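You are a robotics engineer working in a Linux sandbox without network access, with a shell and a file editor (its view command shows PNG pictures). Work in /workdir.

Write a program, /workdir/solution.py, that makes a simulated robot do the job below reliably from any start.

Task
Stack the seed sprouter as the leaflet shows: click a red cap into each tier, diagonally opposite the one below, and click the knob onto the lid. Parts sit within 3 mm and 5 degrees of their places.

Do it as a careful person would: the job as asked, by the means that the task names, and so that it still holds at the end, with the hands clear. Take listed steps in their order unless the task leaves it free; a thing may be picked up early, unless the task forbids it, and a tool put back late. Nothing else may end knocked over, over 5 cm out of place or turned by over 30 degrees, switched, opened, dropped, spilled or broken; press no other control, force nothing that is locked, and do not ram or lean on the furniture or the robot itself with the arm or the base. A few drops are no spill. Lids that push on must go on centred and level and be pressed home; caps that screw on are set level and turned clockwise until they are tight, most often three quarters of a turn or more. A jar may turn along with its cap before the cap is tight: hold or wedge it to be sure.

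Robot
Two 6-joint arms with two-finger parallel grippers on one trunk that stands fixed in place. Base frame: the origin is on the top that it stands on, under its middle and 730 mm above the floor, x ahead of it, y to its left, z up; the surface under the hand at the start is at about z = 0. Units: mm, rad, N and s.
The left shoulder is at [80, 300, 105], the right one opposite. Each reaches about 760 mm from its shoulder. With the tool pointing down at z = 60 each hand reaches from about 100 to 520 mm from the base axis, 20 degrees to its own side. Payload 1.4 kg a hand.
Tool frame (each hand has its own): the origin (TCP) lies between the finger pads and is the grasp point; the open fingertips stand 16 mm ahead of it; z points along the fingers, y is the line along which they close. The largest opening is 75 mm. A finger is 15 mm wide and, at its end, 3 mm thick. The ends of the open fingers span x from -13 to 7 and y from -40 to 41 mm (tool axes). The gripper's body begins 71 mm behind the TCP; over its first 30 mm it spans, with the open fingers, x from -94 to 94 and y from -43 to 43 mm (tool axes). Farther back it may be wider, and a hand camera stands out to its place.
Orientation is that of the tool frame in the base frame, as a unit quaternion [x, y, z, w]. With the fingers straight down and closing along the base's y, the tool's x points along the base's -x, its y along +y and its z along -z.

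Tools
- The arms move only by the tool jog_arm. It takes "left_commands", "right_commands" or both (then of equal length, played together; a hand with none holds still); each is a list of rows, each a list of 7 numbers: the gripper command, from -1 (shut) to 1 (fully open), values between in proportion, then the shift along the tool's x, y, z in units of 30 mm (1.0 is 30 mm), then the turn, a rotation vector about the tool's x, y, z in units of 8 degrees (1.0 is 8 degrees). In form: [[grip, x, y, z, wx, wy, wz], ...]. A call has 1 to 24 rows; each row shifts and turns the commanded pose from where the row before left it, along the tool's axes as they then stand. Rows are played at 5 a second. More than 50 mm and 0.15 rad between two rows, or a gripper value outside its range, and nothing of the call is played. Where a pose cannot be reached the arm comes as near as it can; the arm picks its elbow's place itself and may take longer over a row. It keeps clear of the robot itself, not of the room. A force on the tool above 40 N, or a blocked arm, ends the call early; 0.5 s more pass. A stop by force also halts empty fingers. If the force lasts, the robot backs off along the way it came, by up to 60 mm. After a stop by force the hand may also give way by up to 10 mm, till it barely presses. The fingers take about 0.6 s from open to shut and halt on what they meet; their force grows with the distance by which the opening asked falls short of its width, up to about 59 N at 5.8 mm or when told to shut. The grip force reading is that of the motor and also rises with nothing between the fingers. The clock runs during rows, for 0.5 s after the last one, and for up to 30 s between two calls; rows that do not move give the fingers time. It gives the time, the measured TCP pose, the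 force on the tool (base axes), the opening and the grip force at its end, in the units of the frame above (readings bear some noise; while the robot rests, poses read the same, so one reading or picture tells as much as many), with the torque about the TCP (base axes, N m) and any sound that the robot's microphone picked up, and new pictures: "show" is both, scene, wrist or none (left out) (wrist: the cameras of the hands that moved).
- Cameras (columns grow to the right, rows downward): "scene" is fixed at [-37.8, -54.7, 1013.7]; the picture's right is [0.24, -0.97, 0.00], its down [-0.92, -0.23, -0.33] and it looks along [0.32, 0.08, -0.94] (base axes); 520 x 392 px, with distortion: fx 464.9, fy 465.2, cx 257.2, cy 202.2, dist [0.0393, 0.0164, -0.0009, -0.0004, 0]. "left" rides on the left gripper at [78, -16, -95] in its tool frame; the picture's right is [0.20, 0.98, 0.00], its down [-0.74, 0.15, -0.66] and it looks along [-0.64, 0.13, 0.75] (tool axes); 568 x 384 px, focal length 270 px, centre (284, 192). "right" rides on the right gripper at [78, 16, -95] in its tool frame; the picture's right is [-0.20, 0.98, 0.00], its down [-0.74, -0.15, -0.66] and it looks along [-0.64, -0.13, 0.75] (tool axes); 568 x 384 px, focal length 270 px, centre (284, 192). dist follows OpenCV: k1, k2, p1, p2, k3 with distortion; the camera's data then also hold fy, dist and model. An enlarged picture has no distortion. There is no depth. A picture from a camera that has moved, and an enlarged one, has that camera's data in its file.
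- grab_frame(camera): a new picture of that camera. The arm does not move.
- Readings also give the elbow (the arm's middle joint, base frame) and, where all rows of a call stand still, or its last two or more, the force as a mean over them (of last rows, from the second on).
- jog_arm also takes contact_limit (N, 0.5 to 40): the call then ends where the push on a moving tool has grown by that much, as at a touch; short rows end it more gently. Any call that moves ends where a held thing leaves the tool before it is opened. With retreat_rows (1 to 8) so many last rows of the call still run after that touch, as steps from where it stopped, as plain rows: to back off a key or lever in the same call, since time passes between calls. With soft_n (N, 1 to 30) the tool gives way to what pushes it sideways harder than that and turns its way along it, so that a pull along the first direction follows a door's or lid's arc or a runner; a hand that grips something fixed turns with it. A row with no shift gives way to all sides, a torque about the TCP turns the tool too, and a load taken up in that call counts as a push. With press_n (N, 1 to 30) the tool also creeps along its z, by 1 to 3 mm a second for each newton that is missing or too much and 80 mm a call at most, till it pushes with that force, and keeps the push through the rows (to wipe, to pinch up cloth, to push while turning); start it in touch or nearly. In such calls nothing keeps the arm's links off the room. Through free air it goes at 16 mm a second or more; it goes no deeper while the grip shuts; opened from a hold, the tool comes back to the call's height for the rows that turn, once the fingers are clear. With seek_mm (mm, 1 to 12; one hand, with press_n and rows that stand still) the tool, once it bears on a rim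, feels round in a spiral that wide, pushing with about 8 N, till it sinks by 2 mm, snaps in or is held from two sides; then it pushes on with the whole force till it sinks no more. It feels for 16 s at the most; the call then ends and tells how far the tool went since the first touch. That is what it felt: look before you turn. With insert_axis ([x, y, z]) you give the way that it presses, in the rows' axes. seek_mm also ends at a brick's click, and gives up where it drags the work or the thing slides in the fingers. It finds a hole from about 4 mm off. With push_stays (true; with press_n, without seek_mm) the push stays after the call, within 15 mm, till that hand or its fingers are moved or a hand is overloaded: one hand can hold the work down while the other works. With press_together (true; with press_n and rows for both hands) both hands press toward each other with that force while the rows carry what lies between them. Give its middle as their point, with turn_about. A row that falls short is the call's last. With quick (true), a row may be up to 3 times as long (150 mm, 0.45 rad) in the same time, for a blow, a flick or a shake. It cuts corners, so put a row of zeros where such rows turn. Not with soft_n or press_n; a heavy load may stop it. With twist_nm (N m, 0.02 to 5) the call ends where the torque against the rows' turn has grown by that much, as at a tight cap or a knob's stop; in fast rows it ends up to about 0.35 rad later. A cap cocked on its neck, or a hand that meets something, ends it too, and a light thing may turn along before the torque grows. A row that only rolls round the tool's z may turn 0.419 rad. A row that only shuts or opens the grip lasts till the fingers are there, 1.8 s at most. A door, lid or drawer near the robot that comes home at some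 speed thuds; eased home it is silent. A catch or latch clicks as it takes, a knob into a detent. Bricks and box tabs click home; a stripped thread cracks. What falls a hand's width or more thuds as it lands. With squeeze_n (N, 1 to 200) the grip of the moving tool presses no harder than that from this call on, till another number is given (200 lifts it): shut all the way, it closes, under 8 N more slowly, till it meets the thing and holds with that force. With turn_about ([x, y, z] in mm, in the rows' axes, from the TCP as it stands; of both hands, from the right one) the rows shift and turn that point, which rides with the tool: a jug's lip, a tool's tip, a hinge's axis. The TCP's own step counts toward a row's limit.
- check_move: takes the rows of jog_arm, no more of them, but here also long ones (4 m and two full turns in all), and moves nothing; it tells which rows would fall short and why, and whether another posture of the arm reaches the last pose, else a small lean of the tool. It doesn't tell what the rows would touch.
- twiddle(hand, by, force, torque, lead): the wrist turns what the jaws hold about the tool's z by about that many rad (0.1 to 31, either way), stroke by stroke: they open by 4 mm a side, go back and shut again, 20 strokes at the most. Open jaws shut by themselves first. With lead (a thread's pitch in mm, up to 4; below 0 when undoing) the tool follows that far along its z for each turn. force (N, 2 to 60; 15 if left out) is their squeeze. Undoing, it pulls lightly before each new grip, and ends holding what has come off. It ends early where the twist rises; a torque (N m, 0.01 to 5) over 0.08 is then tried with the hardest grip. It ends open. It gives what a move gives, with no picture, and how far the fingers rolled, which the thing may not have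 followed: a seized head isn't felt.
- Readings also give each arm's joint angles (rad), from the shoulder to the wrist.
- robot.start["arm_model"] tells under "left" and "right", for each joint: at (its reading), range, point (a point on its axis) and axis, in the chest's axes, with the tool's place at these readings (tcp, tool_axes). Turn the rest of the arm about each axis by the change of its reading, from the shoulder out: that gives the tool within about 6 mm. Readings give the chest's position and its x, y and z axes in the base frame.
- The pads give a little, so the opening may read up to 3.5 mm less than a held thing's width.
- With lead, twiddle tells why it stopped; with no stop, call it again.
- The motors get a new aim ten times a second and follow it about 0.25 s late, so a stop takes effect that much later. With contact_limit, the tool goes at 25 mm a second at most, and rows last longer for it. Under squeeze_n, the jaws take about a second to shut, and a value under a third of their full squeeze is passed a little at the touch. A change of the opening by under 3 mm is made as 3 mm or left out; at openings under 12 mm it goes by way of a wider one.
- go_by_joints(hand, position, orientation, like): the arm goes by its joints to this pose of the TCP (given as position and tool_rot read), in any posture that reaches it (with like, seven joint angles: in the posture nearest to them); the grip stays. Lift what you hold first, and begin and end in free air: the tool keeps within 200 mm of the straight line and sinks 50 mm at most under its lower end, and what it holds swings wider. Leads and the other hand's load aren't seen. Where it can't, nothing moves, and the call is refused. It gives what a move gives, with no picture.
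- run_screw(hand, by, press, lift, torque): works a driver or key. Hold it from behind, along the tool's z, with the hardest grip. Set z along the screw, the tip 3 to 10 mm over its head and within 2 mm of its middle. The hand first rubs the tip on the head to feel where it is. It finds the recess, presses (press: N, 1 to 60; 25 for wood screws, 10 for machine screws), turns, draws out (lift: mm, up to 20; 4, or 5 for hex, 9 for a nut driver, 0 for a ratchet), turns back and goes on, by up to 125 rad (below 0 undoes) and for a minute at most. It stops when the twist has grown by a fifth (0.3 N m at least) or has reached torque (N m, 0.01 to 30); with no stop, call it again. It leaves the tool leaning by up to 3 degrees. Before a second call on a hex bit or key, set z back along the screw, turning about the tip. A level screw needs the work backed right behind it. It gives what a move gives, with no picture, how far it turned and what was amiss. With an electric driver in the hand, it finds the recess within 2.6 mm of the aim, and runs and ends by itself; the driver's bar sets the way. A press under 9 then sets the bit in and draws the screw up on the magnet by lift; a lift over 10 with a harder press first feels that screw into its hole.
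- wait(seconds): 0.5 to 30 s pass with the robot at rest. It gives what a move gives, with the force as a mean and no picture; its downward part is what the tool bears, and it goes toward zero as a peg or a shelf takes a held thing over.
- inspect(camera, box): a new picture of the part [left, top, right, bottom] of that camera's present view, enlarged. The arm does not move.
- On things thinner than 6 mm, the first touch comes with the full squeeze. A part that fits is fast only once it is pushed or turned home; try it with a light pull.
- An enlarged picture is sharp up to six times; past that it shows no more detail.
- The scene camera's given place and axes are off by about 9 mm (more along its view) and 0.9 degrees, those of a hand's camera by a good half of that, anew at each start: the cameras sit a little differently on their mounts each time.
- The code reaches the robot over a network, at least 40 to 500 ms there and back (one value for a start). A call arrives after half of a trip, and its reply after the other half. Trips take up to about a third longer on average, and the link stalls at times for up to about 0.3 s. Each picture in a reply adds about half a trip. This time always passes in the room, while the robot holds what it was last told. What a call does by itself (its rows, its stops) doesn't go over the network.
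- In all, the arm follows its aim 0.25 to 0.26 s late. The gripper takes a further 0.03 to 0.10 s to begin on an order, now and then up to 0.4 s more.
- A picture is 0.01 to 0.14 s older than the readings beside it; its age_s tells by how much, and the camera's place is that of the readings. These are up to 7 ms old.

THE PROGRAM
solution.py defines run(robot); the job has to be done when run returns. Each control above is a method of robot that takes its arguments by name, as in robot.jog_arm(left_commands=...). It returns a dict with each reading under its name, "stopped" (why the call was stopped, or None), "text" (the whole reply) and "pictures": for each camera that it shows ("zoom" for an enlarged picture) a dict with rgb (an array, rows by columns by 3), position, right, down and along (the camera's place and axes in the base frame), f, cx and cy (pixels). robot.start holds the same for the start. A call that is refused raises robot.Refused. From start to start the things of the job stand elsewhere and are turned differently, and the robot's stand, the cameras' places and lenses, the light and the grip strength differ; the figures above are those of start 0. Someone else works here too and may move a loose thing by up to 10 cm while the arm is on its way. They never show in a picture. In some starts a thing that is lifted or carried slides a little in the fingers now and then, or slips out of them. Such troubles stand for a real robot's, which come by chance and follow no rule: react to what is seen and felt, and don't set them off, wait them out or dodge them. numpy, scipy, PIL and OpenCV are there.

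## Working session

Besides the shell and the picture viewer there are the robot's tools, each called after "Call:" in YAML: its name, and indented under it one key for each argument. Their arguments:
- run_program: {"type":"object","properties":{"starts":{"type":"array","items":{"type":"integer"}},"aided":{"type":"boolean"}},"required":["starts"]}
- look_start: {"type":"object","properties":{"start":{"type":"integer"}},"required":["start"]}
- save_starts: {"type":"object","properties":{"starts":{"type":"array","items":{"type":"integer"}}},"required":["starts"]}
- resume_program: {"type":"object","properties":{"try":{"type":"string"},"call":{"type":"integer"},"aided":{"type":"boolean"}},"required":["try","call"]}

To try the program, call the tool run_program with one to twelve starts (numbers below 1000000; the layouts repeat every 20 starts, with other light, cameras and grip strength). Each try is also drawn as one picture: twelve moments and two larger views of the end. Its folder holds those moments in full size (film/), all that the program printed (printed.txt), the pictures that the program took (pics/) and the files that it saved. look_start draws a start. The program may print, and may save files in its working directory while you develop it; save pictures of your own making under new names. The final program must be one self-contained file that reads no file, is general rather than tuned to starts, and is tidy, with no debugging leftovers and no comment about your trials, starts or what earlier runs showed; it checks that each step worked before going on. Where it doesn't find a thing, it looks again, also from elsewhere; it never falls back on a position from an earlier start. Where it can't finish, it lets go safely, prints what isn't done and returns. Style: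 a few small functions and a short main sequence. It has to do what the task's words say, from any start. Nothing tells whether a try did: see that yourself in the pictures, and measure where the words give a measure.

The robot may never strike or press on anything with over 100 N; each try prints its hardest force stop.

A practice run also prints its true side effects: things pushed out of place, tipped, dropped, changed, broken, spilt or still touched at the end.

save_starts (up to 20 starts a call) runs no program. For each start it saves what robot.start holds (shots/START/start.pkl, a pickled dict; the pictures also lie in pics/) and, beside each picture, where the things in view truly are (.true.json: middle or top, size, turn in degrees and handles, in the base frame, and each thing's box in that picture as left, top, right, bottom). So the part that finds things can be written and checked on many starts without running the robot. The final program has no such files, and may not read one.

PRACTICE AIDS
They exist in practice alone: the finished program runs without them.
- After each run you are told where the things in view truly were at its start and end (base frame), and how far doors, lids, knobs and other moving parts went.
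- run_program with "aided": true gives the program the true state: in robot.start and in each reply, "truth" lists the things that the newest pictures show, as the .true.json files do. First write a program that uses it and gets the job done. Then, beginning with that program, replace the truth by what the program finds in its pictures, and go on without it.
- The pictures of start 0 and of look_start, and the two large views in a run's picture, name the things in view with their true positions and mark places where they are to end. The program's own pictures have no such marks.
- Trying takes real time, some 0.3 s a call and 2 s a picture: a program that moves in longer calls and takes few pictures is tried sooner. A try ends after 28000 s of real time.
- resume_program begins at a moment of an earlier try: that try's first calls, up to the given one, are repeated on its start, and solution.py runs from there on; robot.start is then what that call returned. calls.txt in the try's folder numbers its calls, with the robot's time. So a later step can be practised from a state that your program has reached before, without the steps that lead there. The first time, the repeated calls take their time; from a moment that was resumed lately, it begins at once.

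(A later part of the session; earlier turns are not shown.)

```bash
cd /workdir && cat src/d_vision.py src/e_survey.py
```

```text
# ---------------------------------------------------------------- measuring parts in a picture

FRAME, FOCAL = np.array([568, 384]), 270.3
RIB_Z, RIB_PITCH, RIB_END, GAP_END, GAP_ROWS = 5, 8, 48, 16, (24, 32)
HOLES = np.array([[r * np.cos(a), r * np.sin(a), LID_TOP] for r in (30.2, 42.2) for a in np.arange(12) * pi / 6])


def ring(radius, z):
    angle = np.linspace(0, 2 * pi, 48, endpoint=False) + pi / 48
    return np.c_[radius * np.cos(angle), radius * np.sin(angle), np.full(48, z)]


def square(half, z):
    points = ring(CORNER, z)
    points[:, :2] += np.sign(points[:, :2]) * (half - CORNER)
    return points


SOLIDS = {      # convex pieces that make up a part's outline
    'base': [np.r_[square(HALF, 0), square(HALF, 50)]],
    'tier': [np.r_[square(HALF, 0), square(HALF, 44)]],
    'lid': [np.r_[square(HALF, FOOT), square(HALF, LID_TOP)]],
    'cap': [np.r_[ring(9, 0), ring(9, 20.5), ring(7.5, 22)]],
    'knob': [np.r_[ring(11, 0), ring(11, 15)], np.r_[ring(11, 14), ring(15, 17), ring(15, 24.5), ring(9.5, 28)]]}


def blur(image, sigma):
    return cv2.GaussianBlur(image, (0, 0), sigma)


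class View:
    """A picture of a hand camera. Poses that are fitted to it are in the camera's frame."""

    def __init__(self, arm, picture):
        self.arm, self.read, self.width = arm, arm.read.copy(), arm.width
        self.raw, self.f, self.centre = picture['rgb'], picture['f'], np.array([picture['cx'], picture['cy']])

    @property
    def camera(self):
        return forward(self.arm.side, self.read + self.arm.offset) @ self.arm.mount

    @property
    def rgb(self):
        return self.raw.astype(np.float32) * self.arm.balance

    def pixels(self, points):
        return self.centre + self.f * points[..., :2] / np.maximum(points[..., 2:], 1)

    def ground(self, pixels, z):
        """Where these pixels' rays meet the level z."""
        camera, flat = self.camera, (np.asarray(pixels) - self.centre) / self.f
        rays = np.concatenate([flat, np.ones_like(flat[..., :1])], -1) @ camera[:3, :3].T
        return camera[:3, 3] + rays * (z - camera[2, 3]) / np.minimum(rays[..., 2:], -0.05)

    def sample(self, image, pixels):
        at = (pixels - 0.5).astype(np.float32)
        return cv2.remap(image, at[..., 0], at[..., 1], cv2.INTER_LINEAR, borderValue=[np.nan] * 3)

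    def rectify(self, image, plane, half, step):
        x, y = np.meshgrid(*[np.arange(-half, half + step / 2, step)] * 2)
        return self.sample(image, self.pixels(apply(plane, np.stack([x, y, 0 * x], -1))))

    def cover(self, pieces):
        """Mask of convex pieces, given in the camera's frame."""
        mask = np.zeros(self.raw.shape[:2], np.uint8)
        for points in pieces:
            hull = cv2.convexHull(np.clip(self.pixels(points) - 0.5, -4000, 4000).astype(np.float32))
            cv2.fillConvexPoly(mask, np.rint(hull * 8).astype(np.int32), 1, shift=3)
        return mask > 0

    def hand(self):
        """Mask of the gripper."""
        levels = [(16.5, -6, 1.5), (4, -15, 3.5), (-8, -29, 6.5), (-31, -58, 17), (-44, -94, 25), (-71, -94, 25)]
        pieces = [np.array([[x, side * (self.width / 2 + y), z] for z, far, thick in pair
                            for x in (far, 8) for y in (-0.7, thick + 1)])
                  for side in (-1, 1) for pair in zip(levels, levels[1:])]
        pieces.append(np.stack(grid([-94, 9], [-52, 52], [-56, -80]), -1))
        return self.cover([apply(inv(self.arm.mount), piece) for piece in pieces])

    def masked(self, image):
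        return np.where(self.hand(), np.float32(np.nan), image.astype(np.float32))

    def brightness(self):
        return self.masked(self.rgb @ np.float32([0.1, 0.3, 0.6]))

    def colour(self, name):
        """Mask of the pixels that have this thing's colour."""
        rgb = blur(self.rgb, 0.7)
        hue, fullness, value = cv2.split(cv2.cvtColor(rgb, cv2.COLOR_RGB2HSV))
        if name == 'cap':
            return rgb @ np.float32([0.68, -2, 1]) > 6
        if name in ('base', 'lid'):
            return (hue > 32) & (hue < 62) & (fullness > 0.27) & (value > 60)
        if name == 'table':
            return (hue > 70) & (hue < 160) & (fullness > 0.1) & (value > 35)
        if name == 'board':
            return (hue > 13) & (hue < 32) & (fullness > 0.2) & (value > 35)
        return (fullness < 0.2) & (rgb @ np.float32([0.5, -0.91, 0.5]) > 0) & (value > (135 if name == 'paper' else 75))


def solve(view, pose, points, pixels, normals, scale, prior=None):
    """Fit a pose so that model points fall on lines seen in the picture; gives the misses in mm too."""
    for _ in range(3):
        seen = apply(pose, points)
        miss = ((view.pixels(seen) - pixels) * normals).sum(1) * seen[:, 2] / view.f
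        push = np.c_[normals, -(normals * seen[:, :2]).sum(1) / seen[:, 2]] @ pose[:3, :3]
        slope = np.c_[push, np.cross(points, push)]
        weighted = slope.T / (1 + (miss / scale) ** 2) ** 2
        matrix, vector = weighted @ slope + np.diag([1e-4] * 3 + [0.1] * 3), weighted @ miss
        if prior is not None:
            matrix += np.diag(prior[1])
            vector -= prior[1] * untwist(inv(pose) @ prior[0])
        pose = pose @ twist(-np.linalg.solve(matrix, vector))
    return pose, miss


def peaks(response, offsets):
    """Place and height of each row's peak."""
    response = np.nan_to_num(response, nan=-1e3)
    at = np.clip(response.argmax(1), 1, len(offsets) - 2)
    a, b, c = (response[np.arange(len(at)), at + i] for i in (-1, 0, 1))
    fine = np.clip(0.5 * (a - c) / np.minimum(a - 2 * b + c, -1e-9), -1, 1)
    return offsets[at] + fine * (offsets[1] - offsets[0]), np.where((b >= a) & (b >= c) & (a + c > -900), b, 0)


def rib_profiles(view, image, pose, points, across, reach, sideways):
    offsets = np.arange(-reach - 3, reach + 3.01, 0.2)
    line = points[:, None] + offsets[:, None] * across
    along = np.array([across[1], across[0], 0])
    mean = np.mean([view.sample(image, view.pixels(apply(pose, line + s * along))) for s in sideways], 0)
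    return ndimage.gaussian_filter1d(mean, 2.5, axis=1), offsets[15:-15]


def ridges(view, image, pose, points, reach):
    """Offsets and strengths of the ribs near these points of a tier."""
    light, offsets = rib_profiles(view, image, pose, points, np.array([0, 1, 0]), reach, (-2, -1, 0, 1, 2))
    before, after = light[:, 5:-25], light[:, 25:-5]
    return peaks(light[:, 15:-15] - 0.5 * (before + after) - 0.3 * np.abs(before - after), offsets)


def rib_marks(view, image, pose, reach):
    """Points of the ribs and of their ends, the pixels where they show, and the directions across."""
    rows = np.arange(-RIB_END, RIB_END + 1, RIB_PITCH)
    x, y = grid(np.arange(-44, 45, 8), rows)
    points = np.c_[x, y, 0 * x + RIB_Z][~((x > GAP_END) & np.isin(y, GAP_ROWS))]
    sets = [(points, np.array([0, 1, 0]), *ridges(view, image, pose, points, reach))]
    for way, ends in ((-1, 0 * rows - RIB_END), (1, np.where(np.isin(rows, GAP_ROWS), GAP_END, RIB_END))):
        points, across = np.c_[ends, rows, 0 * rows + RIB_Z], np.array([way, 0, 0])
        (on, offsets), (off, _) = (rib_profiles(view, image, pose, points, across, reach, s)
                                   for s in ((-0.4, 0, 0.4), (-2.5, 2.5)))
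        sets.append((points, across, *peaks(-6 * np.gradient(on - off, axis=1)[:, 15:-15], offsets)))
    marks = []
    for points, across, offset, strength in sets:
        found = (points + offset[:, None] * across)[strength > 5]
        pixels = view.pixels(apply(pose, found))
        along = view.pixels(apply(pose, found + 0.1 * across[[1, 0, 2]])) - pixels
        marks.append((points[strength > 5], pixels, along[:, ::-1] * [-1, 1] / norm(along, axis=1, keepdims=True)))
    return [np.concatenate(m) for m in zip(*marks)]


def rib_grid_shift(view, image, pose):
    """The ribs repeat: the shift by whole ribs and the half turn that explain the picture best."""
    x, y = grid(np.arange(-44, 45, 8), np.arange(-72, 73, RIB_PITCH))
    points = np.c_[x, y, 0 * x + RIB_Z]
    strength = ridges(view, image, pose, points, 0.8)[1]
    visible = ~np.isnan(view.sample(image, view.pixels(apply(pose, points))[None])[0])
    evidence = visible * np.clip(strength / max(np.percentile(strength, 75), 5) - 0.3, -0.3, 0.3)

    def support(change):
        u, v, _ = np.rint(apply(inv(change), points)).T
        return evidence @ ((np.abs(v) <= RIB_END) & ~((u > GAP_END) & np.isin(v, GAP_ROWS)))
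    return max((move(y=shift) @ turn('z', half) for shift in (0, -8, 8, -16, 16) for half in (0, pi)), key=support)


def fit_tier(view, pose, search=False, image=None):
    """A tier's pose from its ribs, and the share of them that fit."""
    image = view.brightness() if image is None else image
    for stage, (reach, scale) in enumerate(((3.5, 2), (3, 1), (2, 0.5), (2, 0.5), (1.2, 0.3), (1, 0.2))):
        marks = rib_marks(view, image, pose, reach)
        if len(marks[0]) < 30:
            return pose, 0
        pose, miss = solve(view, pose, *marks, scale)
        if search and stage == 2:
            pose = pose @ rib_grid_shift(view, image, pose)
    return pose, (np.abs(miss) < 0.3).sum() / 174


def align_ribs(view, image, pose, span=30):
    """Slide, lift and turn a rough pose until the rib pattern lines up."""
    x, y = np.meshgrid(*[np.arange(-56, 57)] * 2)
    pattern = (np.exp(-((y + 4) % RIB_PITCH - 4) ** 2 / 2.4) * (np.abs(x) < RIB_END) * (np.abs(y) < 52)).astype(np.float32)
    best = (-1, pose)
    for lift, angle in zip(*grid((-20, -10, 0, 10, 20), radians((-4, 0, 4)))):
        plane = pose @ move(z=RIB_Z + lift) @ turn('z', angle)
        flat = view.rectify(image, plane, 56 + span, 1)
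        flat = np.nan_to_num(flat - blur(np.nan_to_num(flat, nan=120), 3)).clip(-12, 12)
        _, score, _, at = cv2.minMaxLoc(cv2.matchTemplate(flat, pattern - blur(pattern, 3), cv2.TM_CCORR))
        if score > best[0]:
            best = (score, plane @ move(at[0] - span, at[1] - span, -RIB_Z))
    return best[1]


def outline(view, pose, kind):
    """Model points along a part's silhouette, their pixels and the outward directions."""
    pieces = [(points, view.pixels(apply(pose, points)).astype(np.float32)) for points in SOLIDS[kind]]
    hulls = [cv2.convexHull(pixels, returnPoints=False).ravel() for _, pixels in pieces]
    found = []
    for i, ((points, pixels), hull) in enumerate(zip(pieces, hulls)):
        hull = np.r_[hull, hull[0]]
        edges = np.diff(pixels[hull], axis=0)
        length = np.r_[0, np.cumsum(norm(edges, axis=1) + 1e-6)]
        at = (np.arange(120) + 0.5) / 120 * length[-1]
        spaced = np.stack([np.interp(at, length, c) for c in points[hull].T], -1)
        edge = edges[np.searchsorted(length, at) - 1]
        seen = view.pixels(apply(pose, spaced))
        others = [p[h] for j, ((_, p), h) in enumerate(zip(pieces, hulls)) if j != i]
        keep = [all(cv2.pointPolygonTest(o, tuple(p), True) < -1 for o in others) for p in seen]
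        found.append((spaced[keep], seen[keep], (edge[:, ::-1] * [1, -1] / norm(edge, axis=1, keepdims=True))[keep]))
    return [np.concatenate(f) for f in zip(*found)]


def edge_marks(view, mask, rgb, pose, kind, reach):
    """Where the part's colour ends near its silhouette, sharpened on the picture's own edge."""
    points, pixels, normals = outline(view, pose, kind)
    blurred = max(2.5, 1.3 * view.f / max(pose[2, 3], 50))
    offsets = np.arange(-reach - blurred - 5, reach + blurred + 5, 0.5)
    line = pixels[:, None] + offsets[:, None] * normals[:, None]
    drop = -ndimage.gaussian_filter1d(view.sample(mask, line), 3, axis=1, order=1, truncate=2.5) * 7.5
    offset, strength = peaks(drop * (1 - 0.3 * np.abs(offsets) / offsets[-1]), offsets)
    change = norm(ndimage.gaussian_filter1d(view.sample(rgb, line), 1.5, axis=1, order=1), axis=-1)
    beyond = np.abs(offsets - offset[:, None] - 0.3 * blurred) / blurred
    offset, sharp = peaks(change * np.clip(2.5 - 2 * beyond, 0, 1), offsets)
    good = (strength > 0.45) & (sharp > 0)
    return points[good], (pixels + offset[:, None] * normals)[good], normals[good], max(np.isfinite(sharp + drop.sum(1)).sum(), 0.3 * len(points))


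def hole_marks(view, pose, reach):
    """The lid's holes that show near their places, as two marks each."""
    x, y = grid(*[np.linspace(-reach, reach, 21)] * 2)
    pixels = view.pixels(apply(pose, HOLES[:, None] + np.c_[x, y, 0 * x]))
    red = view.sample(view.masked(view.rgb[..., 0]), pixels)
    dark = np.clip(0.85 - red / (np.percentile(red, 70, axis=1, keepdims=True) + 1), 0, 1)
    area = dark.mean(1) * (2 * reach) ** 2
    good = (area > 0.4) & (area < 9)
    centres = (dark[good, :, None] * pixels[good]).sum(1) / dark[good].sum(1, keepdims=True)
    return np.repeat(HOLES[good], 2, 0), np.repeat(centres, 2, 0), np.tile(np.eye(2), (good.sum(), 1))


def fit_outline(view, pose, kind, reach=6, firmness=1):
    """An opaque part's pose from its silhouette, and the share of that which fits."""
    mask, rgb = view.masked(view.colour(kind)), view.rgb
    per_mm, prior = view.f / max(pose[2, 3], 50), (pose, firmness * np.repeat([0.01, 100], 3))
    for stage in (reach, reach, reach / 2, reach / 2, 1.5, 1, 0.6):
        *marks, count = edge_marks(view, mask, rgb, pose, kind, max(2, stage * per_mm))
        edges = len(marks[0])
        if kind == 'lid' and stage <= 1.5:
            marks = [np.r_[m, h] for m, h in zip(marks, hole_marks(view, pose, 4))]
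        if len(marks[0]) < 20:
            return pose, 0
        pose, miss = solve(view, pose, *marks, max(stage / 2, 0.5 / per_mm), prior)
    fits = np.abs(miss) < max(0.35, 0.8 / per_mm)
    return pose, fits[:edges].sum() / count



def fit(view, part, pose, reach=4):
    """Refine a part's pose (in the camera's frame) that is right to within reach."""
    if part.kind != 'tier':
        return fit_outline(view, pose, part.kind, reach)
    image = view.brightness()
    return fit_tier(view, align_ribs(view, image, pose) if reach > 4 else pose, reach > 4, image)


def axial(pose):
    """The same pose of a round part, turned about its axis so that y is level."""
    return move(*pose[:3, 3]) @ turn('z', np.arctan2(pose[1, 2], pose[0, 2])) @ turn('y', lean(pose))


def open_end(view, pose):
    """Whether the end face that a cap shows agrees with the pose (1) or not (-1); 0 if none shows well."""
    facing = pose[:3, 2] @ pose[:3, 3] / norm(pose[:3, 3])
    face = np.array([ring(r, HEIGHT['cap'] * (facing < 0)) for r in (1.5, 3, 4.2, 6.3)])
    red = view.sample(view.masked(blur(view.rgb[..., 0], 1)), view.pixels(apply(pose, face)))
    if abs(facing) < 0.42 or np.isnan(red).mean() > 0.3:
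        return 0
    low, high = np.nanpercentile(red, (8, 85))
    return np.sign(facing * (0.77 - low / high))


AXES = (lambda yaw, tilt: turn('z', yaw) @ turn('y', tilt))(*grid(radians(np.arange(0, 360, 8)), radians(np.arange(0, 181, 7.5))))


def match_axes(view, kind, place, mask):
    """For each direction of a round part's axis: how badly its silhouette fits a patch, and its pose."""
    ways, camera = ring(1, 0)[::2, :2], view.camera
    poses = move(*place) @ AXES @ move(z=-HEIGHT[kind] / 2)
    middle = view.pixels(apply(inv(camera), place))
    seen = ((np.argwhere(mask)[:, ::-1] + 0.5 - middle) @ ways.T).max(0)
    model = ((view.pixels(apply(inv(camera) @ poses, np.concatenate(SOLIDS[kind])[::2])) - middle) @ ways.T).max(1)
    terms = np.concatenate([np.broadcast_to(ways, model.shape + (2,)), model[..., None]], -1)
    factors = np.linalg.pinv(terms) @ seen
    misses = (terms @ factors[..., None])[..., 0] - seen
    rays = np.c_[(middle + factors[:, :2] - view.centre) / view.f, np.ones(len(AXES))]
    poses[:, :3, 3] += apply(camera, rays * apply(inv(camera), place)[2] / factors[:, 2:]) - place
    return misses.std(1) / seen.mean(), poses

# ---------------------------------------------------------------- finding things

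def blobs(view, name, smallest, largest, z):
    """Patches of a colour whose size in mm fits: their places at level z, and their masks."""
    mask = cv2.morphologyEx((view.colour(name) & ~view.hand()).astype(np.uint8), cv2.MORPH_OPEN, np.ones((3, 3)))
    count, labels, stats, centres = cv2.connectedComponentsWithStats(mask)
    places = view.ground(centres + 0.5, z)
    depth = apply(inv(view.camera), places)[:, 2]
    slant = (view.camera[2, 3] - z) / np.maximum(depth, 1)
    size = np.sqrt(stats[:, cv2.CC_STAT_AREA] * np.minimum(1 / slant, 1)) * depth / view.f
    extent = stats[:, 2:4].min(1) * depth / view.f
    return [(places[i], labels == i) for i in range(1, count)
            if smallest < size[i] < largest and extent[i] < 1.6 * largest and on_table(places[i])]


def on_table(place):
    return 50 < place[0] < 640 and abs(place[1]) < 740


def standing(view, pose):
    """Whether a fitted pose is one of a big part that rests on the table or a board."""
    pose = view.camera @ pose
    return on_table(pose[:3, 3]) and -35 < pose[2, 3] < 45 and lean(pose) < radians(20)


def find_tiers(view):
    """Poses of the tiers in a picture, from the stripes that their ribs make."""
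    image, half, step = view.brightness(), 360, 1.5
    plane = move(*view.ground(np.array([FRAME[0] / 2, FRAME[1] / 3]), BOARD + RIB_Z))
    flat = view.rectify(image, inv(view.camera) @ plane, half, step)
    down, right = np.gradient(np.nan_to_num(blur(flat, 0.8) - blur(flat, 2)))
    slope = (right + 1j * down) ** 2 / (right ** 2 + down ** 2 + 2)
    stripes = blur(slope.real, 16) + 1j * blur(slope.imag, 16)
    strength, found = np.abs(stripes), []
    for row, column in np.argwhere((strength > 0.2) & (strength == ndimage.maximum_filter(strength, 61))):
        guess = plane @ move(column * step - half, row * step - half, -RIB_Z) @ turn('z', (np.angle(stripes[row, column]) + pi) / 2)
        if on_table(guess[:3, 3]):
            pose, share = fit_tier(view, align_ribs(view, image, inv(view.camera) @ guess), True, image)
            if share > 0.55 and standing(view, pose):
                found.append(('tier', pose, share))
    return found


def find_yellow(view):
    """Poses of the base and the lid in a picture."""
    found = []
    for place, mask in blobs(view, 'base', 85, 185, 25):
        (x, y), _, angle = cv2.minAreaRect(view.ground(np.c_[columns, rows] + 0.5, 28)[:, :2].astype(np.float32))
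        guess = inv(view.camera) @ move(x, y) @ turn('z', radians(angle))
        kind, (pose, share) = 'lid', fit_outline(view, guess @ move(z=BOARD), 'lid', 14)
        if len(hole_marks(view, pose, 4)[0]) < 20:
            kind, (pose, share) = 'base', fit_outline(view, guess, 'base', 14)
        if share > 0.65 and standing(view, pose):
            found.append((kind, pose, share))
    return found


def fingertips(view):
    """Rays to the tips of the open fingers, which are dull and dark."""
    rgb = blur(view.rgb, 1)
    value, chroma = rgb.max(-1), np.ptp(rgb, axis=-1)
    level = np.median(value[view.hand()]) + 35
    labels = cv2.connectedComponents(cv2.morphologyEx(
        ((value < level) & (chroma < 25)).astype(np.uint8), cv2.MORPH_OPEN, np.ones((3, 3))))[1]
    rays = []
    for half in np.split(np.arange(FRAME[0]), 2):
        low = np.bincount(labels[-40:, half].ravel(), minlength=2)[1:].argmax() + 1
        rows, columns = np.nonzero(labels[:, half] == low) if (labels[:, half] == low).any() else ([0], [0])
        top = np.less(rows, np.min(rows) + 5)
        rays.append((np.array([half[columns][top].mean() + 0.5, np.min(rows)]) - view.centre) / view.f)
    return np.array(rays)


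# ---------------------------------------------------------------- calibration

TIP_WIDTH = 60
TIPS = np.array([[6.5, -TIP_WIDTH / 2 - 1, 15.5], [6.5, TIP_WIDTH / 2 + 1, 15.5]])


def like(pose, other, kind):
    """The symmetric twin of a pose that is nearest to another pose."""
    period = {'tier': pi, 'base': pi / 2, 'lid': pi / 2}[kind]
    return pose @ turn('z', period * np.round(heading(inv(pose) @ other) / period))


def calibrate(arms, sights, flat):
    """Fit joint offsets, camera mounts and the parts' poses to (view, pose, part) sightings.

    Parts in flat are known to rest level on the table or a board."""
    parts = list(dict.fromkeys(part for _, _, part in sights))
    starts = np.array([part.pose for part in parts])
    which = [parts.index(part) for _, _, part in sights]
    owner = np.array([arms.index(view.arm) for view, _, _ in sights])
    reads = np.array([view.read for view, _, _ in sights])
    seen = np.array([like(pose, inv(view.camera) @ part.pose, part.kind) for view, pose, part in sights])
    doubt = np.array([(0.3 + (pose[2, 3] / 300) ** 2 * FOCAL / view.f) for view, pose, _ in sights])[:, None]
    level = np.array([[part in flat] for part in parts])
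    floors = np.where((starts[:, 2, 3] > BOARD / 2) & [part.kind != 'base' for part in parts], BOARD, 0)
    spread = np.r_[radians([1.5] * 5 + [3]), [6] * 3, radians([0.5] * 3), 1.5, 1.5]

    def misses(x):
        steps = x[28:].reshape(-1, 6) * np.repeat([1, 0.01], 3)
        poses = starts @ np.array([twist(step) for step in steps])
        found, cameras = [x[:28]], np.zeros_like(seen)
        for i, arm in enumerate(arms):
            errors = x[14 * i:14 * i + 14] * spread
            arm.offset, arm.mount = errors[:6], arm.told_mount @ twist(errors[6:12])
            cameras[owner == i] = move(*errors[12:]) @ forward(arm.side, reads[owner == i] + arm.offset) @ arm.mount
            tips = apply(inv(arm.mount), TIPS)
            found.append((tips[:, :2] - arm.tips * tips[:, 2:]).ravel() / 0.15)
        for part, pose in zip(parts, poses):
            part.pose = pose
        error = inv(poses[which]) @ cameras @ seen
        found.append((np.c_[error[:, :3, 3], 130 * error[:, [2, 0, 1], [1, 2, 0]]] / doubt).ravel())
        found.append((np.c_[poses[:, 2, 3] - floors, 130 * poses[:, :2, 2]] * level / 0.2).ravel())
        return np.concatenate(found)

    x = np.concatenate([np.r_[arm.offset, untwist(inv(arm.told_mount) @ arm.mount), 0, 0] / spread for arm in arms])
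    x = np.r_[x, np.zeros(6 * len(parts))]
    for scale in (100, 10, 4, 2, 2, 2):
        miss = misses(x)
        slope = np.array([misses(x + step) - miss for step in 1e-4 * np.eye(len(x))]) / 1e-4
        weighted = slope / np.where(np.arange(len(miss)) < 28, 1, 1 + (miss / scale) ** 2)
        x -= np.linalg.solve(weighted @ slope.T, weighted @ miss)
    misses(x)


# ---------------------------------------------------------------- mapping

CELL = 3
MAP = np.stack(np.meshgrid(np.arange(-120, 720, CELL), np.arange(-780, 600, CELL), [0.], indexing='ij'), -1)[:, :, 0]


def map_colours(world, views):
    """The pictures' votes on which spots are table, board and paper."""
    votes = np.zeros((3,) + MAP.shape[:2], np.float32)
    for view in views:
        camera = view.camera
        hidden = view.hand() | view.cover([apply(inv(camera) @ part.pose, piece * [1.05, 1.05, 1])
                                           for part in world.parts for piece in SOLIDS[part.kind]])
        weight = (200 / norm(MAP - camera[:3, 3], axis=-1)) ** 4
        for i, (name, z) in enumerate((('table', 0), ('board', BOARD), ('paper', 0))):
            mask = (view.colour(name) & ~hidden).astype(np.float32)
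            votes[i] += weight * np.nan_to_num(view.sample(mask, view.pixels(apply(inv(camera), MAP + [0, 0, z]))))
    return votes / (votes.sum(0) + 1e-3)


def find_boards(table, wood):
    """Poses of the two boards: rectangles of wood with green table all round."""
    found, centre = [], np.array(table.shape[::-1]) / 2
    inner, outer = (tuple(((2 * np.array(BOARD_HALVES[::-1]) + rim) // CELL | 1).tolist()) for rim in (0, 40))
    for angle in np.arange(-45, 135, 1.5):
        turned = cv2.getRotationMatrix2D(centre, angle, 1) + [[0, 0, 300 - centre[0]], [0, 0, 300 - centre[1]]]
        brown, green = (cv2.warpAffine(image, turned, (600, 600)) for image in (wood, table))
        score = (cv2.boxFilter(brown - 2 * green, -1, inner, normalize=False)
                 + cv2.boxFilter(green - brown, -1, outer, normalize=False) * 3
                 - cv2.boxFilter(green - brown, -1, inner, normalize=False) * 3)
        score = cv2.warpAffine(score, turned, table.shape[::-1], flags=cv2.WARP_INVERSE_MAP | cv2.INTER_LINEAR)
        found.append((score, angle))
    scores, boards = np.array([score for score, _ in found]), []
    for _ in range(2):
        i, row, column = np.unravel_index(scores.argmax(), scores.shape)
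        boards.append(move(*MAP[row, column]) @ turn('z', -radians(found[i][1])))
        scores[:, norm(MAP - MAP[row, column], axis=-1) < 240] = -1
    return boards


def find_leaflet(paper):
    """Foot line and ends of the leaflet: the wide white patch that hides the far table."""
    x, y, _ = np.moveaxis(MAP, -1, 0)
    white = cv2.morphologyEx(((paper > 0.75) & (x > 300)).astype(np.uint8), cv2.MORPH_OPEN, np.ones((5, 5)))
    _, labels, stats, _ = cv2.connectedComponentsWithStats(white)
    if len(stats) < 2 or stats[1:, cv2.CC_STAT_WIDTH].max() * CELL < 300:
        return None
    sheet = labels == 1 + stats[1:, cv2.CC_STAT_WIDTH].argmax()
    foot = x[sheet].min()
    front = y[sheet & (x < foot + 25)]
    unseen = max(LEAFLET_WIDTH - np.ptp(front), 0) + 3
    return foot - 3, front.min() - unseen, front.max() + unseen


def map_table(world, views):
    table, wood, paper = map_colours(world, views)
    world.boards, world.leaflet, world.table = find_boards(table, wood), find_leaflet(paper) or world.leaflet, 0


def on_colour(view, mask):
    """Whether a patch has table, board or lid most of the way round it."""
    near, far = (cv2.dilate(mask.astype(np.uint8), np.ones((n, n))) for n in (5, 11))
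    return (view.colour('table') | view.colour('board') | view.colour('lid'))[far > near].mean() > 0.55


def spot_small(view, kind):
    """Places of what looks like a cap or the knob in a picture."""
    if kind == 'cap':
        return [place for place, _ in blobs(view, 'cap', 11, 30, BOARD + 7)]
    return [place for place, mask in blobs(view, 'paper', 17, 40, BOARD + 7) if on_colour(view, mask)]


def find_small(world, views, kind):
    """Places of caps or of the knob on which the pictures agree, the surest first."""
    seen = [(place, view) for view in views for place in spot_small(view, kind) if world.distance(place, world.parts) > 0]
    found = []
    while seen:
        places = np.array([place for place, _ in seen])
        weights = np.array([(300 / norm(place - view.camera[:3, 3])) ** 4 for place, view in seen])
        near = norm(places[:, None] - places, axis=-1) < 17
        group = near[(near @ weights).argmax()]
        found.append((group.sum(), np.average(places[group], 0, weights[group])))
        seen = [s for s, taken in zip(seen, group) if not taken]
    return sorted(found, key=lambda f: -f[0])


def gather(world, views):
    """Sightings of the big parts in these pictures; the parts join the world."""
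    found = [(kind, view, pose, share / norm(pose[:3, 3]) ** 2) for view in views
             for kind, pose, share in find_tiers(view) + find_yellow(view)]
    sights = []
    for kind, view, pose, _ in sorted(found, key=lambda f: -f[3]):
        placed = view.camera @ pose
        near = [p for p in world.parts if p.kind not in ROUND and norm(p.pose[:2, 3] - placed[:2, 3]) < 95]
        if not near and len(world.loose(kind)) < NEEDED[kind]:
            near = [Part(kind, placed)]
            world.parts += near
        if near and near[0].kind == kind and norm(pose[:3, 3]) < 520:
            sights.append((view, pose, near[0]))
    return sights
```

```bash
cd /workdir && cat src/f_look.py src/g_plan.py src/h_find.py src/i_handle.py
```

```text
# ---------------------------------------------------------------- looking

def photograph(arm, points=None, margin=12):
    """A picture of the whole view, or enlarged to show these points."""
    low, size = np.zeros(2), FRAME
    if points is not None:
        seen = apply(inv(arm.tool @ arm.mount), points)
        pixels = FRAME / 2 + FOCAL * seen[:, :2] / seen[:, 2:]
        size = FRAME * np.clip(((np.ptp(pixels, axis=0) + 2 * margin * FOCAL / seen[:, 2].mean()) / FRAME).max(), 0.2, 1)
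        low = np.clip((pixels.min(0) + pixels.max(0) - size) / 2, 0, FRAME - size)
    return View(arm, arm.robot.inspect(camera=arm.name, box=np.r_[low, low + size].astype(int).tolist())['pictures']['zoom'])


def corners(part):
    return apply(part.pose, np.concatenate(SOLIDS[part.kind]))


def viewpoints(arm, part, distances):
    """Joints from which the camera has a free and steep view of a part, and the directions toward it."""
    yaw, tilt, sway, distance = grid(radians(np.arange(0, 360, 15)), radians(np.arange(-30, 41, 10)), radians([-15, 0, 15]), distances)
    tools = pointing_down(yaw, tilt) @ turn('x', sway)
    ray = arm.mount[:3, :3] @ [0, -0.35 if part.kind in ROUND else -0.25, 1]
    rays = tools[:, :3, :3] @ (ray / norm(ray))
    tools[:, :3, 3] = part.middle - rays * distance[:, None] - tools[:, :3, :3] @ arm.mount[:3, 3]
    seen = apply(inv(tools @ arm.mount), corners(part)[::4])
    framed = (np.abs(seen[..., :2] / seen[..., 2:]) < FRAME / 2 / FOCAL).all((1, 2))
    good = arm.reachable(tools, 0.08) & (rays[:, 2] < -0.6) & framed
    joints, rays, distance = inverse(arm.side, tools[good]), rays[good], distance[good]
    sight = part.middle - rays[:, None] * (np.linspace(0.25, 1, 12) * distance[:, None])[..., None]
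    good = (arm.room(joints) > MARGIN + 4) & (arm.world.distance(sight, (part, arm.held)).min(1) > 8)
    return joints[good], rays[good]


def sweep(arm, swings, shape):
    """Pictures from high up, as the arm swings round."""
    views = []
    for swing in swings:
        arm.travel(np.r_[swing, shape])
        views.append(photograph(arm))
    return views


def overview(arm):
    """Sweep over the arm's half of the table, out and back."""
    arm.grip = -1.
    views = sweep(arm, (-0.9, -0.45, -0.05, 0.35, 0.75, 1.15), (-0.25, 1.82, 1.38, 1.95, -1.8))
    views += sweep(arm, (0.45, -0.05, -0.55, -1.05), (0, 1.6, 1.38, 1.15, 1.8))
    return views


def study(arm, parts):
    """Sightings of big parts from very different postures, and of the arm's own fingertips."""
    sights, used = [], []
    for part in parts:
        joints = viewpoints(arm, part, (200, 240, 290))[0]
        for turn_number in range(4 if len(joints) else 0):
            novelty = norm((joints[:, None] - np.array(used[-6:] or [arm.joints])) * [1, 1, 1, 1, 1.5, 0.5], axis=-1).min(1)
            used.append(joints[novelty.argmax()])
            arm.travel(used[-1])
            view = photograph(arm, corners(part), 20)
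            pose, share = fit(view, part, inv(view.camera) @ part.pose, 12)
            if share > 0.6:
                sights.append((view, pose, part))
    return sights


def know_own_hand(arm, views):
    """Set the white balance by the grey fingers and note where their tips show."""
    grey = np.median([np.median(view.raw[view.hand()], 0) for view in views], 0)
    arm.balance = np.float32(grey.mean() / grey)
    arm.open(TIP_WIDTH)
    tips = []
    for swing in (0.1, 0.35, 0.6):
        arm.travel(np.array([swing, -0.1, 1.8, 1.38, 1.3, 0.9]))
        tips.append(fingertips(photograph(arm, apply(arm.tool, TIPS), 22)))
    arm.tips = np.median(tips, 0)


def survey(world, arms):
    """Find everything and calibrate both arms on the big parts."""
    views = []
    for arm in arms:
        arm.travel(PARKED)
    for arm in arms:
        own = overview(arm)
        know_own_hand(arm, own)
        arm.travel(PARKED)
        views += own
    sights = gather(world, views)
    calibrate(arms, sights, world.loose('base'))
    flat = [p for p in world.parts if lean(p.pose) < radians(3)]
    calibrate(arms, sights, flat)
    map_table(world, views)
    for arm in arms:
        arm.grip = -1.
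        sights += study(arm, sorted(flat, key=lambda p: norm(p.pose[:2, 3] - [60, 300 * arm.side]))[:3])
        calibrate(arms, sights, flat)
        arm.travel(PARKED)
    map_table(world, views)
    for kind in ROUND:
        world.parts += [Part(kind, move(*place[:2], 5)) for _, place in find_small(world, views, kind)[:NEEDED[kind]]]
    return sights


# ---------------------------------------------------------------- choosing grips

THICKNESS = {'tier': WALL, 'lid': 2 * PEG, 'cap': 18, 'knob': 30}
GRIP_Z = {'tier': 26, 'lid': LID_TOP + 6.5, 'cap': 13, 'knob': 20}
PAD, WIDE, NARROW, HOVER = 12, 24, 10, 35
Move = namedtuple('Move', 'score arm start grip width target rough', defaults=[-9] + [None] * 6)


def upright(pose):
    return lean(pose) < radians(12)


def spins(count):
    return turn('z', np.arange(count) * 2 * pi / count)


def slant(tools):
    return pi - lean(tools)


def grips(kind, pose):
    """Tool poses, in a part's frame, in which the fingers can hold it."""
    if kind == 'tier':
        wall, flip, tilt = grid(np.arange(4) * pi / 2, (0, pi), radians(np.arange(-40, 41, 5)))
        found = turn('z', wall) @ move(y=HALF - WALL / 2) @ pointing_down(flip, tilt)
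    else:
        found = pointing_down(*grid(radians(np.arange(0, 360, 15 if kind == 'lid' else 180)), radians(np.arange(-180, 180, 4))))
    return move(z=GRIP_Z[kind]) @ found[slant(pose @ found) < radians(51)] @ move(z=-PAD)


def rough_grips(part):
    """Grips from any side, for a small part in a tight place; it turns as the fingers shut."""
    yaw, tilt, sway = grid(radians(np.arange(0, 360, 10)), radians(np.arange(-30, 31, 10)), radians(np.arange(-24, 25, 8)))
    return inv(part.pose) @ move(*part.middle) @ pointing_down(yaw, tilt) @ turn('x', sway) @ move(z=2 - PAD)


def rate(arm, tools, width, ignore=()):
    """How well the arm can work at these tool poses and above them: up to 1, under 0 not at all."""
    joints = inverse(arm.side, np.stack([tools, move(z=HOVER) @ tools]))
    score = np.minimum((slack(joints - arm.offset).min(0) - 0.03) / 0.15, 1) - 2 * (slant(tools) > radians(51))
    good = score > 0
    things, floor = arm.clearance(joints[:, good], width, ignore)
    score[good] = np.min([score[good], things.min(0) / 7, floor[0] / 3 + 0.5], axis=0)
    return score


def best_move(arm, part, targets, merits, rough=False):
    """The best grip, and target, for taking a part to one of these poses."""
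    kind, best = part.kind, Move()
    starts = part.pose @ spins(24 if kind in ROUND and abs(part.pose[2, 2]) > 0.95 and not rough else 1)
    choices = rough_grips(part) if rough else grips(kind, part.pose)
    thickness = 1.2 * HEIGHT[kind] if rough else THICKNESS[kind]
    for gap, handicap in ((WIDE, 0), (NARROW, 0.35)):
        first = rate(arm, starts[:, None] @ choices, thickness + gap, [part] * (kind != 'tier'))
        usable = np.argsort(-first.max(0))[:min((first.max(0) > 0).sum(), 40 if rough else 400)]
        if len(usable) and len(targets) and best.score < 0.7 - handicap:
            found, start = choices[usable], starts[first.argmax(0)[usable]]
            tools = targets[:, None] @ found
            scores = np.minimum(rate(arm, tools, thickness + NARROW, [part]), first.max(0)[usable])
            scores = np.where(scores > 0, scores + merits[:, None] - 1 - handicap - 0.4 * rough, -9)
            scores -= 0.2 * (slant(tools) + slant(start @ found))
            i, j = np.unravel_index(scores.argmax(), scores.shape)
            if scores[i, j] > best.score:
                best = Move(scores[i, j], arm, start[j], found[j], thickness + gap, targets[i], rough)
    return best


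def reach(arm, places):
    return norm(places[..., :2] - [60, 300 * arm.side], axis=-1)


def spots(arms, part, count=12):
    """Flat and free places for a part that these arms reach, and how good they are."""
    world, size = arms[0].world, RADIUS[part.kind]
    places = np.stack(grid(np.arange(110, 470, 15), np.arange(-520, 480, 15), [0.]), -1)
    places[:, 2], edge = world.floor(places), world.board_distance(places)
    merit = np.min([np.maximum(-edge - 0.6 * size, edge - size - 3) / 25,
                    (world.distance(places + [0, 0, 11], [part]) - size - 3) / (15 if size > 20 else 50)]
                   + [np.minimum(reach(a, places) - 130, 600 - reach(a, places)) / 120 for a in arms], axis=0).clip(None, 1)
    merit -= norm(places - part.middle, axis=1) / 3000
    rank, chosen = merit.copy(), []
    while len(chosen) < count and rank.max() > 0:
        chosen.append(rank.argmax())
        rank[norm(places - places[chosen[-1]], axis=1) < 45] = 0
    return places[chosen], merit[chosen]


def resting(arm, part, leans, next_arm, next_grips, next_scores, rough=False):
    """The best way to set a part down at one of these leans, so that next_arm can go on with one of next_grips."""
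    places, merits = spots([arm, next_arm], part)
    if not len(places) or not len(next_grips):
        return Move()
    tilts = turn('y', radians([90 * round(leans[0] / 90), *leans]))
    tilts[:, 2, 3] = -apply(tilts, np.concatenate(SOLIDS[part.kind]))[..., 2].min(1)
    targets = move(*places.T)[:, None, None] @ spins(18)[:, None] @ tilts
    onward = rate(next_arm, targets[:, :, :1] @ next_grips, THICKNESS[part.kind] + WIDE, [part])
    onward = np.minimum(merits[:, None], np.minimum(onward, next_scores).max(-1))
    merits = onward[..., None] - radians(np.subtract(leans, leans[0]))
    return best_move(arm, part, targets[onward > 0, 1:].reshape(-1, 4, 4), merits[onward > 0].ravel(), rough)


def plan(arms, part, goals):
    """A part's next move, and whether it is the last: onto the stack, else to where it stands handier."""
    kind, near = part.kind, [arm for arm in arms if reach(arm, part.middle) < 680]
    merit = {arm: min(((480 if kind in ROUND else 620) - reach(arm, goals[0, :3, 3])) / 100, 1) for arm in arms}
    merit = {arm: value - min(max(merit.values()) - 1, 0) for arm, value in merit.items()}

    def best(moves):
        return max([Move(), *moves], key=lambda m: m.score)

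    def last_grips(arm):
        found = grips(kind, np.eye(4))
        scores = np.minimum(rate(arm, goals[:, None] @ found, THICKNESS[kind] + NARROW, [part]).max(0), merit[arm])
        return arm, found[scores > 0], scores[scores > 0]

    def handing(leans):
        return best(resting(arm, part, leans, *last_grips(builder)) for arm in near for builder in arms)

    ready = kind not in ROUND or upright(part.pose)
    if ready:
        first = best(best_move(arm, part, goals, np.full(len(goals), merit[arm])) for arm in near if merit[arm] > 0)
        second = first if first.score > 0.4 else handing((0,))
    else:
        first = handing((5, 12, 19))
        steep = move(z=GRIP_Z[kind]) @ pointing_down([0, pi], radians([60, -46])) @ move(z=-PAD)
        second = first if first.score > -0.2 else best(
            resting(arm, part, (90, 100, 108), arm, steep, 1, rough) for arm in near for rough in (False, True))
    if first.score > max(second.score - (0.4 if ready else 1), -3):
        return first, ready
    if second.score < -3:
        raise Trouble('no way to grip the %s' % kind)
    return second, False

# ---------------------------------------------------------------- keeping track of the parts

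def measure(arm, part, guess, reach=4):
    """The pose of a part that shows from here about where it is expected, or None."""
    view = photograph(arm, apply(guess, np.concatenate(SOLIDS[part.kind])), reach + 8)
    pose, share = fit(view, part, inv(view.camera) @ guess, reach)
    wrong_end = part.kind == 'cap' and open_end(view, pose) < 0
    return view.camera @ pose if share > 0.6 and not wrong_end else None


def approach_view(arm, part, distances, earlier=(), liking=None):
    """Go to a near viewpoint of a part that differs from the earlier lines of sight; gives the new one."""
    joints, rays = viewpoints(arm, part, distances)
    if not len(joints):
        raise Trouble('the %s arm has no view of the %s' % (arm.name, part.kind))
    cost = np.abs(joints - arm.joints).sum(1) + sum(40 * np.maximum(rays @ ray - 0.8, 0) for ray in earlier)
    if liking is not None:
        cost -= 15 * np.minimum(np.abs(rays @ liking), 0.65)
    arm.travel(joints[cost.argmin()])
    return rays[cost.argmin()]


def unclaimed(world, part, place):
    """Whether no other known part accounts for something seen at this place."""
    near = 12 if part.kind in ROUND else 80
    return all(norm(p.middle[:2] - place[:2]) > near or abs(p.middle[2] - place[2]) > 25 + near
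               for p in world.parts if p is not part and p.kind == part.kind)


def examine_round(arm, part):
    """Find out how a cap or the knob lies, from two sides or more."""
    kind, costs, rays, axis, sure = part.kind, 0, [], None, part.kind == 'knob'
    for _ in range(5):
        rays.append(approach_view(arm, part, (150, 180, 220), rays, None if sure else axis))
        view = photograph(arm, corners(part), 25)
        patches = [p for p in blobs(view, kind, RADIUS[kind], 3 * RADIUS[kind], part.middle[2])
                   if unclaimed(arm.world, part, p[0])]
        cost, poses = match_axes(view, kind, *min(patches, key=lambda p: norm(p[0] - part.middle))) if patches else ([1], 0)
        if np.min(cost) > 0.06:
            if len(rays) > 1 and axis is None:
                break
            continue
        pose, share = fit_outline(view, inv(view.camera) @ poses[(costs + cost).argmin()], kind, 2)
        end, placed = open_end(view, pose) if kind == 'cap' else 0, view.camera @ pose
        costs, sure = costs + cost + (end * AXES[:, :3, 2] @ placed[:3, 2] < 0), sure or end != 0
        part.pose = axial(placed @ move(z=HEIGHT[kind]) @ turn('y', pi) if end < 0 else placed)
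        if sure and share > 0.75 and axis is not None and abs(axis @ placed[:3, 2]) > 0.95:
            return True
        axis = placed[:3, 2]
    return False


def examine(arm, part):
    """Measure a part from close by."""
    if part.kind in ROUND:
        return examine_round(arm, part)
    rays = []
    for _ in range(2):
        rays.append(approach_view(arm, part, (220, 260, 310), rays))
        pose = measure(arm, part, part.pose, 12)
        if pose is not None:
            part.pose = pose
            return True
    return False

# ---------------------------------------------------------------- handling

SQUEEZE = {'tier': 30, 'lid': 40, 'cap': 40, 'knob': 40}


def check_grip(arm):
    if arm.width < 0.6 * THICKNESS[arm.held.kind]:
        raise Trouble('the fingers do not hold the %s' % arm.held.kind)


def check_hold(arm):
    """Measure how the part sits in the fingers."""
    check_grip(arm)
    pose = measure(arm, arm.held, arm.tool @ arm.hold)
    if pose is None:
        raise Trouble('the %s has shifted in the fingers' % arm.held.kind)
    arm.hold = inv(arm.tool) @ pose


def pick(part, how):
    arm, part.pose = how.arm, how.start
    arm.open(how.width)
    arm.go(move(z=HOVER) @ part.pose @ how.grip)
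    pose = measure(arm, part, part.pose)
    if pose is None:
        raise Trouble('the %s is not where it was' % part.kind)
    part.pose, tool = pose, pose @ how.grip
    arm.line(tool)
    arm.settle(tool)
    arm.open(0, squeeze_n=SQUEEZE[part.kind])
    arm.held, arm.hold = part, inv(arm.tool) @ pose
    arm.line(move(z=HOVER) @ tool)
    check_grip(arm)


def lower(arm, tool, beyond=7):
    """Come straight down to a pose until something bears the hand; gives the height above the pose."""
    arm.line(move(z=7) @ tool)
    arm.settle(move(z=7) @ tool, 0.5)
    for z in np.arange(4, -beyond - 1, -2.5):
        short = arm.step(move(z=z) @ tool, 0)[2]
        if short > 4:
            break
    return z + short


def release(arm):
    """Let go where the hand is, and rise."""
    part, tool = arm.held, arm.tool
    arm.step(tool, 0)
    part.pose, arm.held = tool @ arm.hold, None
    arm.open(arm.width + NARROW + 2)
    arm.line(move(z=HOVER) @ tool)


def set_down(how):
    arm, tool = how.arm, how.target @ how.grip
    arm.go(move(z=HOVER) @ tool)
    check_grip(arm)
    print('rest', lower(arm, tool))
    release(arm)
```

```bash
cd /workdir && cat dev/dbg.py dev/e11.py dev/lib.py dev/ov.py dev/mk.sh; ls runs | tail -30
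```

```text
import pickle,time
LOG=[];TAG=['']
_photograph=photograph
def photograph(arm,points=None,margin=12):
    return _photograph(arm,points,margin)
class Spy:
    def __init__(s,robot): s.robot=robot;s.start=robot.start;s.Refused=robot.Refused;s.calls=0;s.arms={};s.truth=robot.start.get('truth');s.last=robot.start
    def __getattr__(s,n):
        def f(**k):
            s.calls+=1;r=getattr(s.robot,n)(**k)
            if r.get('truth'): s.truth=r['truth']
            if 'time' in r: s.last=r
            if n=='inspect' and k['camera'] in s.arms:
                a=s.arms[k['camera']]
                LOG.append(dict(tag=sys._getframe(3).f_code.co_name+TAG[0],arm=a.name,read=a.read.copy(),width=a.width,pic=r['pictures']['zoom'],truth=r.get('truth'),call=s.calls,
                    offset=a.offset.copy(),mount=a.mount.copy(),balance=a.balance,tips=a.tips,parts=[(p.kind,p.pose.copy()) for p in a.world.parts],held=a.held and (a.held.kind,a.hold.copy())))
            if r.get('stopped'): print('  [call',s.calls,n,'stopped:',r['stopped'],']')
            return r
        return f
import sys
def save(): pickle.dump(LOG,open('log.pkl','wb'))
NAMES={'sprouter base':'base','sprouting tier':'tier','sprouter lid':'lid','siphon cap':'cap','sprouter knob':'knob'}
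def truth_of(robot,part):
    c=[t for t in (robot.truth or []) if NAMES.get(t['name'])==part.kind]
    return min(c,key=lambda t:norm(part.middle-t['centre'])) if c else None
def dump_state(name,robot,world,arms):
    pickle.dump(dict(calls=robot.calls,parts=[dict(p.__dict__) for p in world.parts],world={k:v for k,v in world.__dict__.items() if k!='parts'},
      arms=[{k:(world.parts.index(v) if k=='held' and v else v) for k,v in a.__dict__.items() if k not in('robot','world','reply')} for a in arms]),open(name,'wb'))
    print('state',name,'at call',robot.calls)
def load_state(name,robot,world,arms):
    S=pickle.load(open(name,'rb'));world.__dict__.update(S['world']);robot.calls=S['calls']
    for d in S['parts']:
        p=Part(d['kind'],d['pose']);p.__dict__.update(d);world.parts.append(p)
    for a,d in zip(arms,S['arms']):
        a.__dict__.update(d)
        if a.held is not None: a.held=world.parts[a.held]
def begin(robot,state=None):
    np.set_printoptions(precision=1,suppress=True,linewidth=200)
    robot=Spy(robot);world=World();arms=[Arm(robot,n,world) if not state else Arm.__new__(Arm) for n in SIDES]
    if state:
        load_state(state,robot,world,arms)
        for a in arms: a.robot,a.world=robot,world;a.note(robot.start) if a.name+'_position' in robot.start else None
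    robot.arms={a.name:a for a in arms}
    return robot,world,arms
def tr(robot,kind,near):
    c=[t for t in (robot.truth or []) if NAMES.get(t['name'])==kind]
    if not c: return None
    t=min(c,key=lambda t:norm(np.array(near)-t['centre']));return t['centre'],t['yaw'],t['tilt'],t['foot_top_z']
def u6(T): return untwist(T)*np.repeat([1,57.3],3)
_measure=measure
def measure(arm,part,guess,reach=4):
    global fit
    f=fit;keep=[]
    def fit(view,*a,**k):
        r=f(view,*a,**k);keep.append(r[1]);LOG[-1]['fit']=(part.kind,r[0]);LOG[-1]['tag']=sys._getframe(3).f_code.co_name+' '+part.kind;return r
    try: P=_measure(arm,part,guess,reach)
    finally: fit=f
    print(f'  [{arm.robot.calls} #{len(LOG)-1}]',sys._getframe(1).f_code.co_name,part.kind,'share %.2f'%keep[-1],None if P is None else np.r_[P[:3,3]-guess[:3,3],u6(inv(guess)@P)[3:]],'w %.1f'%arm.width)
    return P
def say(m,last,part):
    print('PLAN',part.kind,m.arm.name,'%.2f'%m.score,'last' if last else 'lean %.0f'%np.degrees(lean(m.target)),'rough' if m.rough else '','w',m.width,'from',part.middle,'to',m.target[:3,3],'tilts %.0f %.0f'%tuple(-np.degrees(np.arcsin([(m.start@m.grip)[2,0],(m.target@m.grip)[2,0]]))))
def run(robot):
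    robot,world,arms=begin(robot,'/workdir/runs/017_start42/s1.pkl')
    try:
        a=arms[1];base=world.loose('base')[0];tier=a.held
        T=like(levelled(base.pose)@move(z=42),a.tool@a.hold,'base')
        print('rest',lower(a,T@inv(a.hold)));release(a);tier.pose=measure(a,tier,tier.pose);tier.fixed=True
        cap=min(world.loose('cap'),key=lambda p:p.pose[1,3])
        for n in range(4):
            print(examine(a,cap),cap.middle,np.degrees([lean(cap.pose),heading(cap.pose)]),tr(robot,'cap',cap.middle))
            goals=levelled(tier.pose)@move(*NOZZLE,3)@spins(24)
            m,last=plan([a],cap,goals);say(m,last,cap)
            pick(cap,m);measure(a,cap,a.tool@a.hold)
            if last: break
            set_down(m)
        a.go(move(z=50)@m.target@m.grip);a.line(move(z=25)@m.target@m.grip)
        measure(a,cap,a.tool@a.hold);print(measure(a,tier,tier.pose))
        photograph(a,apply(tier.pose@move(*NOZZLE,20),SOLIDS['cap'][0]),20)
        dump_state('s2.pkl',robot,world,arms)
    finally: save()
import sys,pickle,glob,os
sys.path+=['/workdir/dev']
src=''.join(open(f).read() for f in sorted(glob.glob('/workdir/src/*.py')))
open('/workdir/tmp/full.py','w').write(src)
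exec(compile(src,'/workdir/tmp/full.py','exec'))
from show import montage,lab
np.set_printoptions(precision=2,suppress=True,linewidth=200)
def nominal_mount(side):
    import kin;return kin.cam_nom('left' if side>0 else 'right')
class FakeArm:
    def __init__(s,name):
        s.name=name;s.side=SIDES[name];s.offset=np.zeros(6);s.mount=s.told_mount=nominal_mount(s.side);s.balance=np.ones(3,np.float32);s.held=None
def load(d,arms=None):
    L=pickle.load(open(d+'/log.pkl','rb'));arms=arms or {n:FakeArm(n) for n in SIDES};V=[]
    for e in L:
        if 'pic' not in e: continue
        a=arms[e['arm']];a.read=e['read'];a.width=e['width']
        if 'offset' in e:
            a=FakeArm(e['arm']);a.__dict__.update({k:e[k] for k in('read','width','offset','mount','balance','tips')})
        v=View(a,e['pic']);v.tag=e['tag'];v.e=e;V.append(v)
    return L,arms,V
def draw(v,T,kind,im=None,col=(255,0,255)):
    im=np.ascontiguousarray(v.raw[:,:,::-1]) if im is None else im
    if kind=='tier':
        for y in range(-48,49,8):
            for x in (-48,16 if y in GAP_ROWS else 48):
                p=v.pixels(apply(T,[x,y,RIB_Z]))-.5;cv2.circle(im,tuple(int(k) for k in np.clip(p,-3e3,3e3)*8),6,col,-1,cv2.LINE_AA,3)
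    for p in outline(v,T,kind)[1]-.5: cv2.circle(im,tuple(int(k) for k in np.clip(p,-3e3,3e3)*8),4,col,-1,cv2.LINE_AA,3)
    return im
def offline(state):
    S=pickle.load(open(state,'rb'));world=World();world.__dict__.update(S['world']);arms=[]
    for d in S['parts']:
        p=Part(d['kind'],d['pose']);p.__dict__.update(d);world.parts.append(p)
    for d in S['arms']:
        a=Arm.__new__(Arm);a.__dict__.update(d);a.world=world;arms.append(a)
        if a.held is not None: a.held=world.parts[a.held]
    return world,arms
exec(open('/workdir/dev/lib.py').read())
L,arms,V=load(sys.argv[1]);want=sys.argv[2].split(',');ims=[]
for i,v in enumerate(V):
    if str(i) in want or 'all' in want or any(not w.isdigit() and w in v.tag for w in want):
        im=lab(v.raw,f'{i} {v.arm.name[0]} {v.tag}')
        if 'fit' in v.e: draw(v,v.e['fit'][1],v.e['fit'][0],im,(255,255,0))
        if len(sys.argv)>5: im[cv2.morphologyEx(v.hand().astype(np.uint8),cv2.MORPH_GRADIENT,np.ones((2,2)))>0]=(0,255,0)
        ims.append(im)
montage(ims,int(sys.argv[3]) if len(sys.argv)>3 else 3,scale=float(sys.argv[4]) if len(sys.argv)>4 else 0.8)
#!/bin/bash
cd /workdir; cat src/*.py dev/dbg.py "$@" > solution.py; python3 -m py_compile solution.py
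004_start5
005_start14
005_start2
005_start5
006_start5
007_start5
008_start5
010_start18
011_start40
011_start41
011_start42
011_start43
011_start44
011_start47
011_start51
011_start54
011_start55
011_start56
012_start45
012_start54
012_start56
013_start56
014_start45
014_start54
014_start56
015_start42
016_start42
017_start42
018_start42
019_start42
```

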